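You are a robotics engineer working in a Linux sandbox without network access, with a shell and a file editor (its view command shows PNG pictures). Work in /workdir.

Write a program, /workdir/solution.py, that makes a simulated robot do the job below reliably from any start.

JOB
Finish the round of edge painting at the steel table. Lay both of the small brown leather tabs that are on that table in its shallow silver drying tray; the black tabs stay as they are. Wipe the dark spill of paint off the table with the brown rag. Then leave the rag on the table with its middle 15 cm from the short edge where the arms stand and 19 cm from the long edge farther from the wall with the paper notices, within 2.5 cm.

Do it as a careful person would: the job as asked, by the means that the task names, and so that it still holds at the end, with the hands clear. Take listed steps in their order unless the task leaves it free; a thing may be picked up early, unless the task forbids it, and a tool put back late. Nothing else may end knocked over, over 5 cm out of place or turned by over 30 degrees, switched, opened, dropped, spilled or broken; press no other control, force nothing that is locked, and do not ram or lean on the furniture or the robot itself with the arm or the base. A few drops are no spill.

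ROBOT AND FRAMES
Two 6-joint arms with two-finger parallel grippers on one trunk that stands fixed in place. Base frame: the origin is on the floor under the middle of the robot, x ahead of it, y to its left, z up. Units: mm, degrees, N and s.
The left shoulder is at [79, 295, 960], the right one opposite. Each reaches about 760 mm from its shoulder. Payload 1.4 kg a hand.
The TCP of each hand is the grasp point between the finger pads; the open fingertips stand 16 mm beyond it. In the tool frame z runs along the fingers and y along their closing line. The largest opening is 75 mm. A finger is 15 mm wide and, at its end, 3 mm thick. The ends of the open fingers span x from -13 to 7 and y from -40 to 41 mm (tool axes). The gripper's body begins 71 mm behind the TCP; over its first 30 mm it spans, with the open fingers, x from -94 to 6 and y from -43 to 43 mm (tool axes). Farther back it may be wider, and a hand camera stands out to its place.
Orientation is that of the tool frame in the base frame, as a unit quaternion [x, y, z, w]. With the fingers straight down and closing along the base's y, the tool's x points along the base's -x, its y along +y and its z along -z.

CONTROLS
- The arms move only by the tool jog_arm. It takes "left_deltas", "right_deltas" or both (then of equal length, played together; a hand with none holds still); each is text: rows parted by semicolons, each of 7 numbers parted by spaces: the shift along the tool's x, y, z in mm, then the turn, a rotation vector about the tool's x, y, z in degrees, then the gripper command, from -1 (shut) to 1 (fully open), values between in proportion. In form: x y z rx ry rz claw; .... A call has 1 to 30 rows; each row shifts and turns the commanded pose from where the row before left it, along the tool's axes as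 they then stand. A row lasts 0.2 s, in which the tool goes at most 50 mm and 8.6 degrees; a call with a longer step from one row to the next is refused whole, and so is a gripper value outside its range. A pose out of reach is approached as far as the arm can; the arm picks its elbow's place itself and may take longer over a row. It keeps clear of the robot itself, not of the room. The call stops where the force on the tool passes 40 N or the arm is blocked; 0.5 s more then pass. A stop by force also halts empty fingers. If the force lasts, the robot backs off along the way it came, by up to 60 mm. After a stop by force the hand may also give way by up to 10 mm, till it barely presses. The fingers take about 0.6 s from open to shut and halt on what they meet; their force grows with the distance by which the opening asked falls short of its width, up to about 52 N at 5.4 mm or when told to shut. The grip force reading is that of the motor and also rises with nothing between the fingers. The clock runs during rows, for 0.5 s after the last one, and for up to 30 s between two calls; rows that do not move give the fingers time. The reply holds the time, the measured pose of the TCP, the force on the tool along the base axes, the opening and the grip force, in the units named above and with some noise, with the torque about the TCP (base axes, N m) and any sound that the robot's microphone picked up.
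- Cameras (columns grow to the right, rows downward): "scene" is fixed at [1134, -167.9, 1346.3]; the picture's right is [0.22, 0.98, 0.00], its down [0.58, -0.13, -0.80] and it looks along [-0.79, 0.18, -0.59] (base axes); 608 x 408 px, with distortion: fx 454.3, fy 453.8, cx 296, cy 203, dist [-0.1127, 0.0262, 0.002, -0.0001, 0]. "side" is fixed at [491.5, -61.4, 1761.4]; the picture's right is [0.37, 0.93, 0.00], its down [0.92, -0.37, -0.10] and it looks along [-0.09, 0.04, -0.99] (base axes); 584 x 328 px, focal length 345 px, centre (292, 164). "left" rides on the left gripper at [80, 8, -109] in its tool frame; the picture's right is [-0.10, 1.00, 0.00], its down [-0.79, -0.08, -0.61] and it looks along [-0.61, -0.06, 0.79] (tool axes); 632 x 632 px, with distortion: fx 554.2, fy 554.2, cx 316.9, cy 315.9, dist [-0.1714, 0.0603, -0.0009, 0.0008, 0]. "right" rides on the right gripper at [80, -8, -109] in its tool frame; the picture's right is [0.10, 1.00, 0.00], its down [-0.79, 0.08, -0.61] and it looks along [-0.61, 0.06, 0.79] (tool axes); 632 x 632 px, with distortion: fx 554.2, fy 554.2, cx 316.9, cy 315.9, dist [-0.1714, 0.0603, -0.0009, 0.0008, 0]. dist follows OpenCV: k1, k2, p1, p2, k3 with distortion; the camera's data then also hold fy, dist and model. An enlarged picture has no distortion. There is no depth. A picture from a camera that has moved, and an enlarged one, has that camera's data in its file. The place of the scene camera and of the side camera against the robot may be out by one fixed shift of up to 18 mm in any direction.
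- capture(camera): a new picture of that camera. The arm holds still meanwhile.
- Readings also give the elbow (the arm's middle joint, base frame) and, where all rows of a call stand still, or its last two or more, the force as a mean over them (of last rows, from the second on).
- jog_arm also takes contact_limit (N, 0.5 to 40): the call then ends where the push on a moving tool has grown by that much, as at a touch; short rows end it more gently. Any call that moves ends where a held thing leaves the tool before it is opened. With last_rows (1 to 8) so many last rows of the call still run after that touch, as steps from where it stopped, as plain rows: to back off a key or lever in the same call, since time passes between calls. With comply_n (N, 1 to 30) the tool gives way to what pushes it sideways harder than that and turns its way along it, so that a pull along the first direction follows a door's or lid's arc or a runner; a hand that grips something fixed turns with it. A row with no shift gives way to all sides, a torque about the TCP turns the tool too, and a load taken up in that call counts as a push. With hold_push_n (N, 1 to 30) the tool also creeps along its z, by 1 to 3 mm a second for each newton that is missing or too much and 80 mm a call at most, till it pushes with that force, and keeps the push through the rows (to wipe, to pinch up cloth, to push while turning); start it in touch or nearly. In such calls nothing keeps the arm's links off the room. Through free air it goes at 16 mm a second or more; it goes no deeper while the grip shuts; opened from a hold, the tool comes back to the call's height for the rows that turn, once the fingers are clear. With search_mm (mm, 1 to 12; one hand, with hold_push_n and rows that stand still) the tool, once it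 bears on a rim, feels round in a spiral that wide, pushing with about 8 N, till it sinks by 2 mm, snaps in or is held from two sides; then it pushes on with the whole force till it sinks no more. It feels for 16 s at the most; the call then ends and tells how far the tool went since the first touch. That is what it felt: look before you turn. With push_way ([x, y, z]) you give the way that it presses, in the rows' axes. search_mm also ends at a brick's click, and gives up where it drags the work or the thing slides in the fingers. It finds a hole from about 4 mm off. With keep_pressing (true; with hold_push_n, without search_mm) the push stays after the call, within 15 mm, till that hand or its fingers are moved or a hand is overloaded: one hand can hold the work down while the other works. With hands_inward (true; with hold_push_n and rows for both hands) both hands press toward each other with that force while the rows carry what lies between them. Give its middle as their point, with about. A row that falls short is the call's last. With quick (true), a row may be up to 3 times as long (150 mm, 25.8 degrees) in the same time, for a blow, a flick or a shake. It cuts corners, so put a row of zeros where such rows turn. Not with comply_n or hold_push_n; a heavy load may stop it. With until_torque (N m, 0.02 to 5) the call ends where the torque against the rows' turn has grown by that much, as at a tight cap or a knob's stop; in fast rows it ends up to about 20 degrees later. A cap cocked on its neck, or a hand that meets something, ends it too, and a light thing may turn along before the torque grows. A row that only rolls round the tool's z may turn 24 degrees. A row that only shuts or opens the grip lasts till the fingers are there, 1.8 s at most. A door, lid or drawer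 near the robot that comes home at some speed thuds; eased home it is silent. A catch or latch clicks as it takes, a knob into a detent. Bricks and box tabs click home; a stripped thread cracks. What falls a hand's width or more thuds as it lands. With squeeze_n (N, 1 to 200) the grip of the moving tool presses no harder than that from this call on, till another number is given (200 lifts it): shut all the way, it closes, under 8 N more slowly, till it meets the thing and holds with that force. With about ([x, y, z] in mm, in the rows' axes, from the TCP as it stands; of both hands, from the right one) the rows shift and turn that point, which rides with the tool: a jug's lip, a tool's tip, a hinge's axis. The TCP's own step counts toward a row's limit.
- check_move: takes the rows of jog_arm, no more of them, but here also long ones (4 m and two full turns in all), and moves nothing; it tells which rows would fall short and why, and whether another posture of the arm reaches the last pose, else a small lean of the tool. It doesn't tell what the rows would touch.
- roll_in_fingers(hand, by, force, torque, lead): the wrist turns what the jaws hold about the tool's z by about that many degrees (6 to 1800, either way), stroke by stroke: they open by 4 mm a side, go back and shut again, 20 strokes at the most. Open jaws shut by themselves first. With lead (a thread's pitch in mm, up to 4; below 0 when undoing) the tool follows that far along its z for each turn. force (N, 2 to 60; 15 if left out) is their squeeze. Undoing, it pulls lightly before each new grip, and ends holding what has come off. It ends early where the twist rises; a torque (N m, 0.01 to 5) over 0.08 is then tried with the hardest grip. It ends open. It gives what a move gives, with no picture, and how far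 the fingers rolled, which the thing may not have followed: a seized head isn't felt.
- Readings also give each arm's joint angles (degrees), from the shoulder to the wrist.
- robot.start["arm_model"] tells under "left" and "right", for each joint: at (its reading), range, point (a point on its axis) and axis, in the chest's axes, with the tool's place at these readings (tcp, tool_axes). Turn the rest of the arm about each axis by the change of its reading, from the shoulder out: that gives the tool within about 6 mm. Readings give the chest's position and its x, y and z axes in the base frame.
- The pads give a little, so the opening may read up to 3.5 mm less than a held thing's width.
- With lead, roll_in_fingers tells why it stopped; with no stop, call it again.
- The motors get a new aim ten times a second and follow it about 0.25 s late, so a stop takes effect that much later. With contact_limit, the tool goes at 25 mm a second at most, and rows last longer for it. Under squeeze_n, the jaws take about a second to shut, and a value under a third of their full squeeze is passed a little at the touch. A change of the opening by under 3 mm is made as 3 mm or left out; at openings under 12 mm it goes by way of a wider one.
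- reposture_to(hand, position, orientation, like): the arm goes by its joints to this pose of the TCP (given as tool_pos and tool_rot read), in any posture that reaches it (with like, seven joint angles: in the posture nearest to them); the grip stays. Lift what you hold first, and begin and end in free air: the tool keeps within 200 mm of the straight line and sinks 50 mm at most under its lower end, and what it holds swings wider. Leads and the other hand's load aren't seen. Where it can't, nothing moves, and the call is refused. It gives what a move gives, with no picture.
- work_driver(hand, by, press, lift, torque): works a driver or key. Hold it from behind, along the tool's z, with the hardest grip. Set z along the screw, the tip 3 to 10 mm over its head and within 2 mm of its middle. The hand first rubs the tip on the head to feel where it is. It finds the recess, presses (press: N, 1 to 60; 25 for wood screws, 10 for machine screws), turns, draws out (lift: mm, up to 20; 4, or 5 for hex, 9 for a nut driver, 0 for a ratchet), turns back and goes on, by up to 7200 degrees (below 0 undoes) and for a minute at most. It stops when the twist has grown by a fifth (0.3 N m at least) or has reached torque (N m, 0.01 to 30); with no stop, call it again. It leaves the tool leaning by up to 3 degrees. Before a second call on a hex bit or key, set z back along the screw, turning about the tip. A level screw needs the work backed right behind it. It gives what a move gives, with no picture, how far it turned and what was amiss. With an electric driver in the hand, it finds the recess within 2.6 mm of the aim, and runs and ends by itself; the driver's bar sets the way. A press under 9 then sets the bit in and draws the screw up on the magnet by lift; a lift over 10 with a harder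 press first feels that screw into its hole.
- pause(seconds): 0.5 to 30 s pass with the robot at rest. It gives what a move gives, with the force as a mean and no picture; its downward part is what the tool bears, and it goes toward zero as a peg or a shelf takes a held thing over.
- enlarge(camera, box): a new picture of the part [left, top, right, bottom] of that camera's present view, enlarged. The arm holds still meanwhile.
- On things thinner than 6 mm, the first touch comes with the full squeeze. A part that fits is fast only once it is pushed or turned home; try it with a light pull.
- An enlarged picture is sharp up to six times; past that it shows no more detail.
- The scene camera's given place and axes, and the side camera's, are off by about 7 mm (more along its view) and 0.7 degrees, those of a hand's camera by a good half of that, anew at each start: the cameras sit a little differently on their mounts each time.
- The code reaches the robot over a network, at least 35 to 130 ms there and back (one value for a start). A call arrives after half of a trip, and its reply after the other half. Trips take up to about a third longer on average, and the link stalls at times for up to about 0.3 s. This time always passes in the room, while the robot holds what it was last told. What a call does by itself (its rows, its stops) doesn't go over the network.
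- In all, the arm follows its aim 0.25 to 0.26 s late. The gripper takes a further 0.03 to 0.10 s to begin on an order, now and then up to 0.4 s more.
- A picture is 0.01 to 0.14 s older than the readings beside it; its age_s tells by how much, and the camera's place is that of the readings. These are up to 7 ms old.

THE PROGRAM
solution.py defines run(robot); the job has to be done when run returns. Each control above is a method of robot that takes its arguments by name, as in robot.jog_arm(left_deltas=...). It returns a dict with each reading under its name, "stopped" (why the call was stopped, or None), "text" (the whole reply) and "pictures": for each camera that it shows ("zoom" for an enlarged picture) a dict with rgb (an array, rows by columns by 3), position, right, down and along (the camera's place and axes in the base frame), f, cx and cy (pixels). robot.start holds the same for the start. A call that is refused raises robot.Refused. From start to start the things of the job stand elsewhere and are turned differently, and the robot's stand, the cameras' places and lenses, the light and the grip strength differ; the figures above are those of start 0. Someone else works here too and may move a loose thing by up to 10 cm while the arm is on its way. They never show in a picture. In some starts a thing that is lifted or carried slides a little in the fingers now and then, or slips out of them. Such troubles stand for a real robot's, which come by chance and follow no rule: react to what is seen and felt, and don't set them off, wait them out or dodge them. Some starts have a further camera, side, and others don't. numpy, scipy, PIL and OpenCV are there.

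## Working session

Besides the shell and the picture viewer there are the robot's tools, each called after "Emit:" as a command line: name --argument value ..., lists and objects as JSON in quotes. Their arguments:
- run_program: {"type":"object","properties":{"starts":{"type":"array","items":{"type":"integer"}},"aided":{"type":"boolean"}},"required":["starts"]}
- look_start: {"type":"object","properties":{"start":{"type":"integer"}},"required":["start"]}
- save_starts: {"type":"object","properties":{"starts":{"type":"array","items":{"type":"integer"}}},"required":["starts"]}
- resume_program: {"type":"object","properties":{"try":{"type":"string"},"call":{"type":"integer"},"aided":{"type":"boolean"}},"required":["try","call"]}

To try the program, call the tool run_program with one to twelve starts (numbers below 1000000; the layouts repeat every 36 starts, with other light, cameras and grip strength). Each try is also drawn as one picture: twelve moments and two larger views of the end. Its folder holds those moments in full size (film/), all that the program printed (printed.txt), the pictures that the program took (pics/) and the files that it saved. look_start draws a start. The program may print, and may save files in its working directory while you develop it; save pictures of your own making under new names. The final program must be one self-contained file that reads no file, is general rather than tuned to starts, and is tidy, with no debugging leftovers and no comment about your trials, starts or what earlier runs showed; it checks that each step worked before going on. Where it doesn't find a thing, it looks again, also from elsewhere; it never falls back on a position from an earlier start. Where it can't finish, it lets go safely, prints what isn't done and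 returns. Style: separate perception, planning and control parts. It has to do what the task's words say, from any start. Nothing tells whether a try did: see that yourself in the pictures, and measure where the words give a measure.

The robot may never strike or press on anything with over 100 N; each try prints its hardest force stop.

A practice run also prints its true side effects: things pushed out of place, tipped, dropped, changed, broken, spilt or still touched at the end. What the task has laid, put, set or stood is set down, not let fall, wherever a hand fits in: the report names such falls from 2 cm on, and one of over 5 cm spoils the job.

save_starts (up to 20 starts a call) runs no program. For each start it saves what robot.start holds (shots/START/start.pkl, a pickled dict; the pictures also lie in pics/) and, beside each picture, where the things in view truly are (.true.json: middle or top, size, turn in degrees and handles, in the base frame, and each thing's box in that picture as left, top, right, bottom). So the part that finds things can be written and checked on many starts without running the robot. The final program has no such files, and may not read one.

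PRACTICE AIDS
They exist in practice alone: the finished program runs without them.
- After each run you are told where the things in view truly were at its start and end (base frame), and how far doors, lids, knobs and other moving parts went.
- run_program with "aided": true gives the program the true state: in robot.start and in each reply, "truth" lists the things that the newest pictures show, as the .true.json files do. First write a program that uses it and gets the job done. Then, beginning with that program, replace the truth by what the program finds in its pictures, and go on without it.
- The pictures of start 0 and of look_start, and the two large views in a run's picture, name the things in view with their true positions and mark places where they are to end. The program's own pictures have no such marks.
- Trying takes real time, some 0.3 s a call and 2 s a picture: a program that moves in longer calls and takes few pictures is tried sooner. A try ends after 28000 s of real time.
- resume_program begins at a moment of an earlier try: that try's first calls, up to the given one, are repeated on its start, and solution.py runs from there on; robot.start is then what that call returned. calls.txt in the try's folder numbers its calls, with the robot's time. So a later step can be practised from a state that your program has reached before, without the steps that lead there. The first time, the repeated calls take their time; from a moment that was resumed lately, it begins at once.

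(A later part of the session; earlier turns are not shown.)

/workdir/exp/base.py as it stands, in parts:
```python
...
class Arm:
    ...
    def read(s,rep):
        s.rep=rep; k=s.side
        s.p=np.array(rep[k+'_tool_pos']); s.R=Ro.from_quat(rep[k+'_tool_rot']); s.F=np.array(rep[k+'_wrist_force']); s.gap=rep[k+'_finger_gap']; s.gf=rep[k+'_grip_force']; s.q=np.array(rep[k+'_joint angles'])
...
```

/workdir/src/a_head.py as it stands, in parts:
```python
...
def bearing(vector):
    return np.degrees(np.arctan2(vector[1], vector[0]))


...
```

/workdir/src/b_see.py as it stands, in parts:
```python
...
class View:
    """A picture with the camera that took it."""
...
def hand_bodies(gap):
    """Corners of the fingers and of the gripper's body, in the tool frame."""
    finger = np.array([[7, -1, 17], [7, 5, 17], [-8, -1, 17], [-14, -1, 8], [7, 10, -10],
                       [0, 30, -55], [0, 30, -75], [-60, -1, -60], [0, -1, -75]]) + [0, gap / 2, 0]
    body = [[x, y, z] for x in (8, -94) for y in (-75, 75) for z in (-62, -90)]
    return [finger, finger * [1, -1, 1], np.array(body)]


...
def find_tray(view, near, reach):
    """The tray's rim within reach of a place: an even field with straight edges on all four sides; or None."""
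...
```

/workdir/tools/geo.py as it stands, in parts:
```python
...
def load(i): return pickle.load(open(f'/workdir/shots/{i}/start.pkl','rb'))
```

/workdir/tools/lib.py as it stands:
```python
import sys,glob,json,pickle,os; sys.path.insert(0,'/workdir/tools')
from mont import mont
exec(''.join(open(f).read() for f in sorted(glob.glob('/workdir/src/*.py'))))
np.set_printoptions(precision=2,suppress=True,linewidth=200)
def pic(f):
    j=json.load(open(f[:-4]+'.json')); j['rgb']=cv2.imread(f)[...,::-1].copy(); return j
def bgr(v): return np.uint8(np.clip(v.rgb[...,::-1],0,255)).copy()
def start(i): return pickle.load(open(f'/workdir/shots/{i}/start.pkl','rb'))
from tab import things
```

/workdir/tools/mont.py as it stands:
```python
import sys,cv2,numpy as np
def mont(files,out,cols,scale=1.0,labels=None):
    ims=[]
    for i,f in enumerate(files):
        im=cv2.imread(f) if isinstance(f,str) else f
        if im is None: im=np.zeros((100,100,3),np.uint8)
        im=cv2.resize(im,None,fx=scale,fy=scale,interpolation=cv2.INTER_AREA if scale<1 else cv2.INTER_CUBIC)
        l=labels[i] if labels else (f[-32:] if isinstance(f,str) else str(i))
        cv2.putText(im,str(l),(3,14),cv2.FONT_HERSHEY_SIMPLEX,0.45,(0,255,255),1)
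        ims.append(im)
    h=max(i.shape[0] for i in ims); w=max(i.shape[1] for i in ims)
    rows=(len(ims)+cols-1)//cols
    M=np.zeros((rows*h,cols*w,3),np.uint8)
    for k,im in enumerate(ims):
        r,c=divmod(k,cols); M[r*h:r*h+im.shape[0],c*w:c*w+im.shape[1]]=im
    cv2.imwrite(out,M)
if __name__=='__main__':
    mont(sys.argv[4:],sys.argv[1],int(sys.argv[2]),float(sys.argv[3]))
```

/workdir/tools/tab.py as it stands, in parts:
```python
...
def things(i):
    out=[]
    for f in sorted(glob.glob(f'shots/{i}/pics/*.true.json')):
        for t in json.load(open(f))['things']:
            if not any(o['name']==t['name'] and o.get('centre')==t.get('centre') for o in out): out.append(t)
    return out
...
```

```bash
cd /workdir && ls runs/013_start13/pics | head -30; cat exp/e8.py; python3 tools/mont.py view/m.png 3 0.6 shots/5/pics/000_left.png shots/5/pics/000_right.png shots/5/pics/000_scene.png $(ls runs/013_start13/pics/*right.png | head -4 | tail -3)
```

```text
000_left.json
000_left.png
000_right.json
000_right.png
000_scene.json
000_scene.png
000_side.json
000_side.png
002_right.json
002_right.png
005_right.json
005_right.png
006_zoom.json
006_zoom.png
def run(robot):
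    robot=Spy(robot); a=Arm(robot,'right')
    c=np.array(tr(robot.start,'drying tray')[0]['centre'])
    a.follow((np.array([c[0]-170,c[1],930]),ori(0,-15)),(np.array([c[0]-50,c[1],825]),ori(0,-25)),gap=45)
    robot.tag='cal'; off=measure_camera_offset(a.look(),a.pos,a.rot,a.gap); print('offset',off); a.camera_offset=off
    place=np.array(tr(robot.start,'leather tab')[1]['centre'])
    a.follow((np.array([c[0]-170,c[1]+50,900]),ori(0,-15)),(place+[0,0,110],ori(0)),gap=45)
    def see(place,normal=None):
        v=a.look(); P=list(brown_patches(v,place[2])); place=min(P,key=lambda p:apart(p[0].middle,place))[0].middle
        return v,fit_tab(a.look_closer(v,place,24),place,normal)
    robot.tag='first'; v,tab=see(place)
    for yaw in(-45,0,45,135,90):
        robot.tag=f'y{yaw}'; a.follow((tab.middle+[0,0,95],ori(yaw)),(tab.middle+[0,0,70],ori(yaw)))
        v,t=see(tab.middle); print(yaw,None if t is None else (tilt(t),t.middle))
    tab=t; slope=Rotation.align_vectors([tab.normal],[UP])[0]; spot=tab.middle+[-22,65,0]; Z=[]
    for roll in(4,-4,-4,4):
        R=slope*ori(90)*turn([1,0,0],roll)
        a.follow((spot+[0,0,40]-R.apply(FINGERTIP),R),gap=75); a.follow((spot+[0,0,8]-R.apply(FINGERTIP),R),step=6)
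        a.touch_down(30,press=9)
        Z.append((np.degrees((slope*ori(90)).inv().apply(a.rot.apply([0,1,0]))[2]),tab.to_own(a.tip)[2],(a.pos-a.aim_pos)[2])); a.shift(45*UP)
    Z=np.array(Z); print(Z.T)
    p,m=Z[Z[:,0]>0].mean(0),Z[Z[:,0]<0].mean(0); k=np.radians(39.5)
    r0=((p[0]+m[0])-(p[1]-m[1])/k)/2; print('level at roll',round(r0,2),'height',round(p[1]-k*(p[0]-r0),2))
    pickle.dump(robot.log,open('log.pkl','wb'))
```

View /workdir/view/m.png

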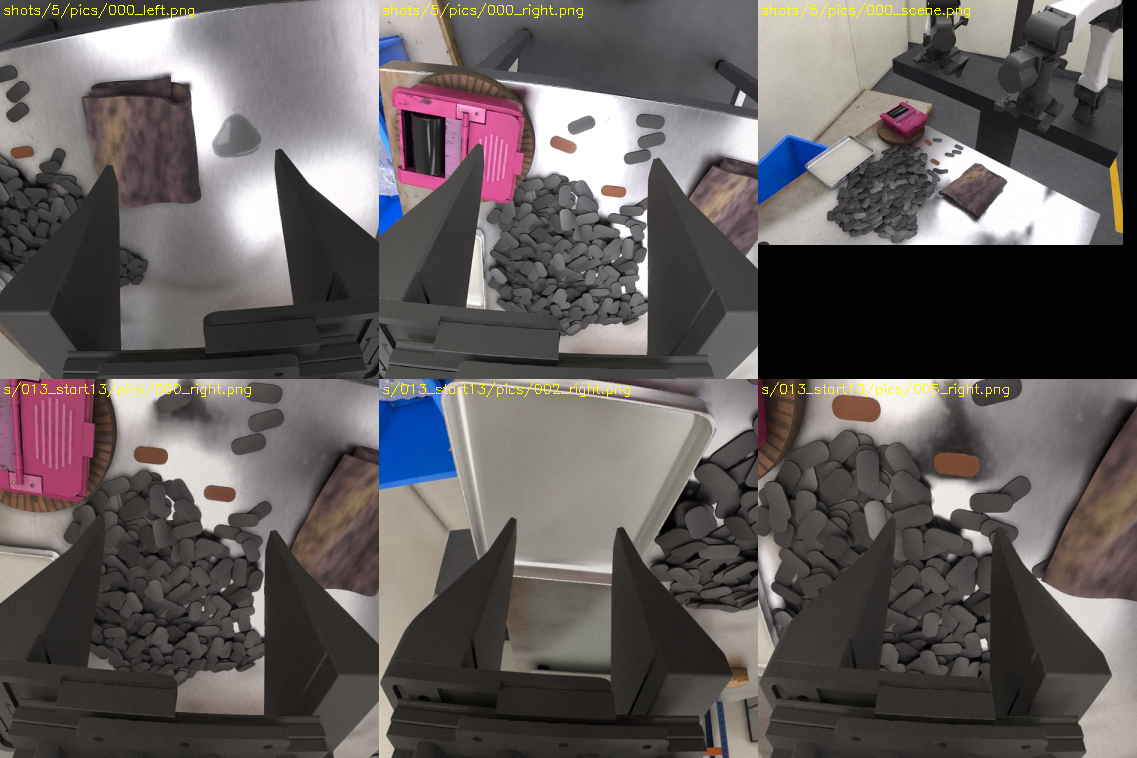

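```bash
cd /workdir && cat > /tmp/t1.py <<'E'
exec(open('tools/lib.py').read())
import time
for d in sorted(glob.glob('runs/01[1-4]_*')):
    if not os.path.exists(d+'/log.pkl'): continue
    L=pickle.load(open(d+'/log.pkl','rb'))
    tag,rep=L[0]
    if 'right' not in rep['pictures']: continue
    s=int(d.split('start')[1]); T=[t for t in things(s) if t['name']=='drying tray'] if not isinstance(things(s),dict) else things(s)
    c=[t for t in rep.get('truth',[]) if t['name']=='drying tray']
    pos=np.array(rep['right_tool_pos']); rot=Rotation.from_quat(rep['right_tool_rot'])
    v=View(rep['pictures']['right'],hidden=[pos+rot.apply(b) for b in hand_bodies(rep['right_finger_gap'])])
    t0=time.time(); tray,sc=find_tray(v,pos+[50,0,0],120)
    print(d,pos,round(sc,2),tray.middle-(c[0]['centre'] if c else 0),round(bearing(tray.axes.apply([1,0,0]))),round(time.time()-t0,2))
print(c)
E
python3 /tmp/t1.py; cat tools/tab.py | head -20; cat runs/014_start5/calls.txt | head -12 | cut -c1-220
```

```text
runs/011_start13 [317.7 -97.9 941.8] 0.0 [-204.2   244.09    8.  ] 81 0.42
runs/011_start5 [264.6 -69.  984. ] 0.29 [-378.33  200.83    8.  ] -6 0.4
runs/011_start8 [ 310.8 -118.1  985.7] 0.27 [-241.52  216.13    8.  ] 87 0.38
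runs/012_start5 [ 548.2 -243.3  827.8] 1.04 [12.9 -4.1  8. ] -3 0.41
runs/014_start13 [ 496.5 -295.8  827.6] 1.18 [1.48 2.18 8.  ] 0 0.38
runs/014_start22 [ 547.6 -243.2  829. ] 1.35 [6.62 2.31 8.  ] -3 0.4
runs/014_start5 [ 547.9 -243.2  827. ] 0.96 [12.6 -4.   8. ] -3 0.43
[{'name': 'drying tray', 'centre': [600.0, -245.0, 758.0], 'size': [180.0, 130.0, 16.0], 'yaw': 0.0, 'tilt': 0, 'foot_top_z': [750.0, 766.0]}]
import pickle,json,numpy as np,glob
def things(i):
    out=[]
    for f in sorted(glob.glob(f'shots/{i}/pics/*.true.json')):
        for t in json.load(open(f))['things']:
            if not any(o['name']==t['name'] and o.get('centre')==t.get('centre') for o in out): out.append(t)
    return out
if __name__=='__main__':
  names=set()
  for i in range(40):
    T=things(i); names|={t['name'] for t in T}
    tabs=[t for t in T if t['name']=='leather tab']
    g=lambda n:([t for t in T if t['name']==n]+[dict(centre=[0,0,0],yaw=0,top_z=0)])[0]
    r=g('wiping rag'); tr=g('drying tray')
    print(i,'tabs',[(t['centre'][:2],t['yaw']) for t in tabs[:2]],'tray',tr['centre'],tr['yaw'],'rag',r['centre'],r['top_z'],'box',g('edge paint box')['centre'][:2],g('round bamboo stand')['centre'][:2])
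  print()
  for i in range(40):
    s=pickle.load(open(f'shots/{i}/start.pkl','rb'))
    p=s['pictures']
    print(i,s['left_tool_pos'],s['right_tool_pos'],s['chest position'],p['scene']['position'],p['scene']['f'],p['scene']['rgb'].shape[:2],p['left']['f'],p['left']['rgb'].shape[:2], p['side']['position'] if 'side' in p else None)
1 3.4 s jog_arm
2 3.5 s capture
3 6.6 s jog_arm
4 6.7 s capture
5 6.8 s enlarge
6 9.1 s jog_arm
7 9.1 s capture
8 9.2 s enlarge
9 11.5 s jog_arm
10 11.6 s capture
11 11.7 s enlarge
12 13.9 s jog_arm
```

```bash
cd /workdir && for d in runs/00[4-8]_start0; do echo $d; grep -c drag $d/printed.txt; done; f=$(grep -l pinch runs/00*/printed.txt | head -1); echo $f; cut -c1-210 $f | head -40
```

```text
runs/004_start0
0
runs/005_start0
0
runs/006_start0
2
runs/007_start0
10
runs/008_start0
0
runs/006_start0/printed.txt
go         t=2.0 p=[435.9 147.8 857.9] err=[-0.1  4.8 -2.1] rerr=[ 0.  -0.3  0. ] F=[-4.8  2.9 -0.2] gap=60.0 gf=0.1 q=[20.  42.8  0.  73.5 63.3 90.1 20. ] stop=None
go         t=3.3 p=[438.6 146.1 819.7] err=[2.6 3.1 4.7] rerr=[-0.1 -0.8  0. ] F=[0.4 0.5 2. ] gap=60.0 gf=0.0 q=[20.1 45.7  0.  77.5 56.  90.1 20.1] stop=None
touch      t=8.1 p=[439.4 144.2 777.2] err=[ 3.4  1.2 27.2] rerr=[-0.1 -0.7  0.1] F=[0.1 0.5 1.8] gap=60.0 gf=0.1 q=[20.2 50.   0.  80.1 49.2 90.1 20.3] stop=stopped in row 21 (left hand): the force on the tool
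   RAG [436.0, 143.0, 759.0] [[516.0, 196.0, 757.0], [372.0, 203.0, 763.0], [362.0, 91.0, 763.0], [509.0, 70.0, 758.0]] 782.0 0.4
push       t=9.9 p=[440.6 143.7 773.2] err=[ 4.6  0.7 -4. ] rerr=[-0.2 -1.   0.1] F=[-1.2  0.1  6.4] gap=60.0 gf=0.1 q=[20.2 50.3  0.  80.4 48.3 90.1 20.3] stop=None
pinch      t=13.1 p=[443.8 138.1 771.5] err=[ 7.8 -4.9 -5.7] rerr=[-1.9 -1.6 -0.3] F=[-2.8  0.6 11.2] gap=11.9 gf=51.7 q=[20.3 50.6  0.  80.4 46.9 88.7 20. ] stop=None
   RAG [440.0, 138.0, 763.0] [[508.0, 190.0, 763.0], [369.0, 182.0, 761.0], [365.0, 100.0, 762.0], [495.0, 69.0, 759.0]] 787.0 0.31
drag       t=16.0 p=[455.5 230.3 770.2] err=[19.5 87.3 -1.3] rerr=[-4.8 -4.  -0.3] F=[ 2.9 -3.7 15.3] gap=11.6 gf=51.5 q=[ 7.4 46.1  0.  88.8 40.5 85.8  7.2] stop=None
   RAG [452.0, 224.0, 762.0] [[507.0, 156.0, 760.0], [524.0, 274.0, 762.0], [379.0, 264.0, 759.0], [381.0, 182.0, 762.0]] 785.0 0.3
drag       t=19.0 p=[454.5 345.5 770.3] err=[ 18.5 202.5  -1.2] rerr=[-3.9 -4.1 -0.5] F=[-3.3 -4.5 13.3] gap=11.6 gf=51.9 q=[-7.6 46.   0.  89.  41.5 85.6 -7.9] stop=None
   RAG [452.0, 336.0, 762.0] [[507.0, 269.0, 760.0], [525.0, 385.0, 762.0], [377.0, 376.0, 759.0], [381.0, 293.0, 762.0]] 785.0 0.3
lift       t=20.8 p=[436.7 360.9 831.3] err=[  0.7 217.9  59.8] rerr=[-1.1 -0.1 -0.3] F=[ 4.4  0.3 -2. ] gap=11.6 gf=50.8 q=[-8.6 40.1  0.  84.7 55.3 88.8 -8.9] stop=None
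   RAG [436.0, 355.0, 807.0] [[513.0, 383.0, 804.0], [360.0, 385.0, 803.0], [366.0, 317.0, 788.0], [507.0, 327.0, 769.0]] 841.0 0.21
```

```bash
cd /workdir && cut -c1-190 runs/007_start0/printed.txt | head -40; grep -a -o "The commanded[^.]*\.\|commanded pose[^.]*\." -r runs/007_start0 | sort | uniq -c | head
```

```text
go         t=2.1 p=[434.5 148.1 857.7] err=[-1.5  5.1 -2.3] rerr=[ 0.1 -0.1  0. ] F=[-4.4  2.7 -0.2] gap=60.0 gf=0.1 q=[20.  42.7  0.  73.9 63.4 90.1 20. ] stop=None
go         t=3.3 p=[438.9 145.5 819.3] err=[2.9 2.5 4.3] rerr=[-0.2 -0.8  0. ] F=[-4.1  2.3  2.7] gap=60.0 gf=0.0 q=[20.1 45.6  0.  77.6 55.9 90.1 20.1] stop=None
touch      t=7.4 p=[439.  143.6 777.2] err=[ 3.   0.6 27.2] rerr=[-0.2 -0.8  0. ] F=[0.3 0.2 1.1] gap=60.0 gf=0.3 q=[20.3 49.8  0.  80.4 49.  90.1 20.4] stop=stopped in row 18 (left hand): t
push       t=9.0 p=[439.8 143.  773.8] err=[ 3.8  0.  -3.4] rerr=[-0.3 -1.1  0. ] F=[-1.8  0.7  6. ] gap=60.0 gf=0.1 q=[20.3 50.1  0.  80.6 48.2 90.1 20.4] stop=None
pinch      t=12.8 p=[443.9 138.7 771.8] err=[ 7.9 -4.3 -5.4] rerr=[-1.7 -1.7 -0.2] F=[-0.2  0.7 10.4] gap=11.6 gf=50.2 q=[20.3 50.4  0.  80.4 46.9 89.  20.1] stop=None
drag       t=18.0 p=[450.6 355.6 770.8] err=[ 14.6 212.6  -6.4] rerr=[-3.6 -3.3 -0.5] F=[-3.7 -4.3 11.4] gap=11.6 gf=49.5 q=[-8.8 46.1  0.  88.6 42.5 86.  -9.2] stop=None
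drag       t=21.5 p=[448.6 171.  771.8] err=[12.6 28.  -5.4] rerr=[ 0.6 -2.7 -0.7] F=[-1.5  2.7 10.2] gap=11.6 gf=49.1 q=[17.2 48.8  0.  83.2 45.4 91.3 16.5] stop=None
drag       t=24.9 p=[450.6 357.1 770.8] err=[ 14.6 214.1  -6.4] rerr=[-3.3 -3.4 -0.5] F=[-7.7 -4.4 11.4] gap=11.6 gf=49.2 q=[-8.9 46.1  0.  88.7 42.4 86.2 -9.3] stop=None
   RAG [448.0, 348.0, 762.0] [[521.0, 397.0, 761.0], [374.0, 388.0, 758.0], [377.0, 306.0, 762.0], [501.0, 281.0, 761.0]] 783.0 0.3
drag       t=28.5 p=[449.  171.  772.1] err=[13.  28.  -5.1] rerr=[ 0.6 -2.9 -0.7] F=[-0.5  3.7  9.3] gap=11.3 gf=49.0 q=[17.2 48.8  0.  83.2 45.3 91.4 16.4] stop=None
drag       t=32.0 p=[450.4 356.7 770.8] err=[ 14.4 213.7  -6.4] rerr=[-3.3 -3.4 -0.5] F=[-2.3 -4.  11.7] gap=11.6 gf=48.8 q=[-8.8 46.   0.  88.8 42.4 86.2 -9.2] stop=None
   RAG [448.0, 348.0, 762.0] [[521.0, 397.0, 761.0], [374.0, 387.0, 758.0], [377.0, 305.0, 762.0], [501.0, 281.0, 761.0]] 783.0 0.3
drag       t=35.6 p=[448.4 170.9 771.9] err=[12.4 27.9 -5.3] rerr=[ 0.6 -2.9 -0.7] F=[-5.4  4.9 10.9] gap=11.3 gf=48.5 q=[17.2 48.9  0.  83.2 45.4 91.4 16.5] stop=None
drag       t=39.0 p=[450.8 357.3 771. ] err=[ 14.8 214.3  -6.2] rerr=[-3.2 -3.3 -0.5] F=[-3.1 -3.2 11.5] gap=11.6 gf=48.9 q=[-8.8 46.1  0.  88.7 42.4 86.3 -9.2] stop=None
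   RAG [448.0, 348.0, 762.0] [[522.0, 397.0, 761.0], [374.0, 388.0, 758.0], [377.0, 306.0, 762.0], [502.0, 282.0, 761.0]] 783.0 0.3
drag       t=42.6 p=[448.8 170.6 771.8] err=[12.8 27.6 -5.4] rerr=[ 0.6 -2.7 -0.7] F=[-5.7  4.1 10.5] gap=11.3 gf=48.6 q=[17.2 48.9  0.  83.1 45.5 91.4 16.5] stop=None
drag       t=46.1 p=[450.5 357.2 771. ] err=[ 14.5 214.2  -6.2] rerr=[-3.2 -3.3 -0.5] F=[-3.6 -3.3 12.1] gap=11.6 gf=48.4 q=[-8.9 46.   0.  88.8 42.4 86.3 -9.2] stop=None
   RAG [448.0, 348.0, 762.0] [[521.0, 397.0, 761.0], [374.0, 388.0, 758.0], [377.0, 306.0, 762.0], [502.0, 282.0, 761.0]] 783.0 0.3
drag       t=69.6 p=[450.8 285.2 771.1] err=[ 14.8 142.2  -6.1] rerr=[ 1.5 -3.  -0.7] F=[-0.5  3.6 12.9] gap=11.3 gf=48.5 q=[ 2.6 45.4  0.  90.  41.7 91.6  1.9] stop=None
lift       t=73.3 p=[435.7 277.1 904.9] err=[ -0.3 134.1 127.7] rerr=[ 0.6  0.  -0.1] F=[ 1.5  0.8 -1.4] gap=60.3 gf=0.0 q=[ 3.4 34.6  0.  76.5 68.9 90.6  3.2] stop=None
   RAG [440.0, 276.0, 760.0] [[526.0, 325.0, 761.0], [381.0, 342.0, 763.0], [364.0, 226.0, 762.0], [510.0, 201.0, 759.0]] 779.0 0.4
```

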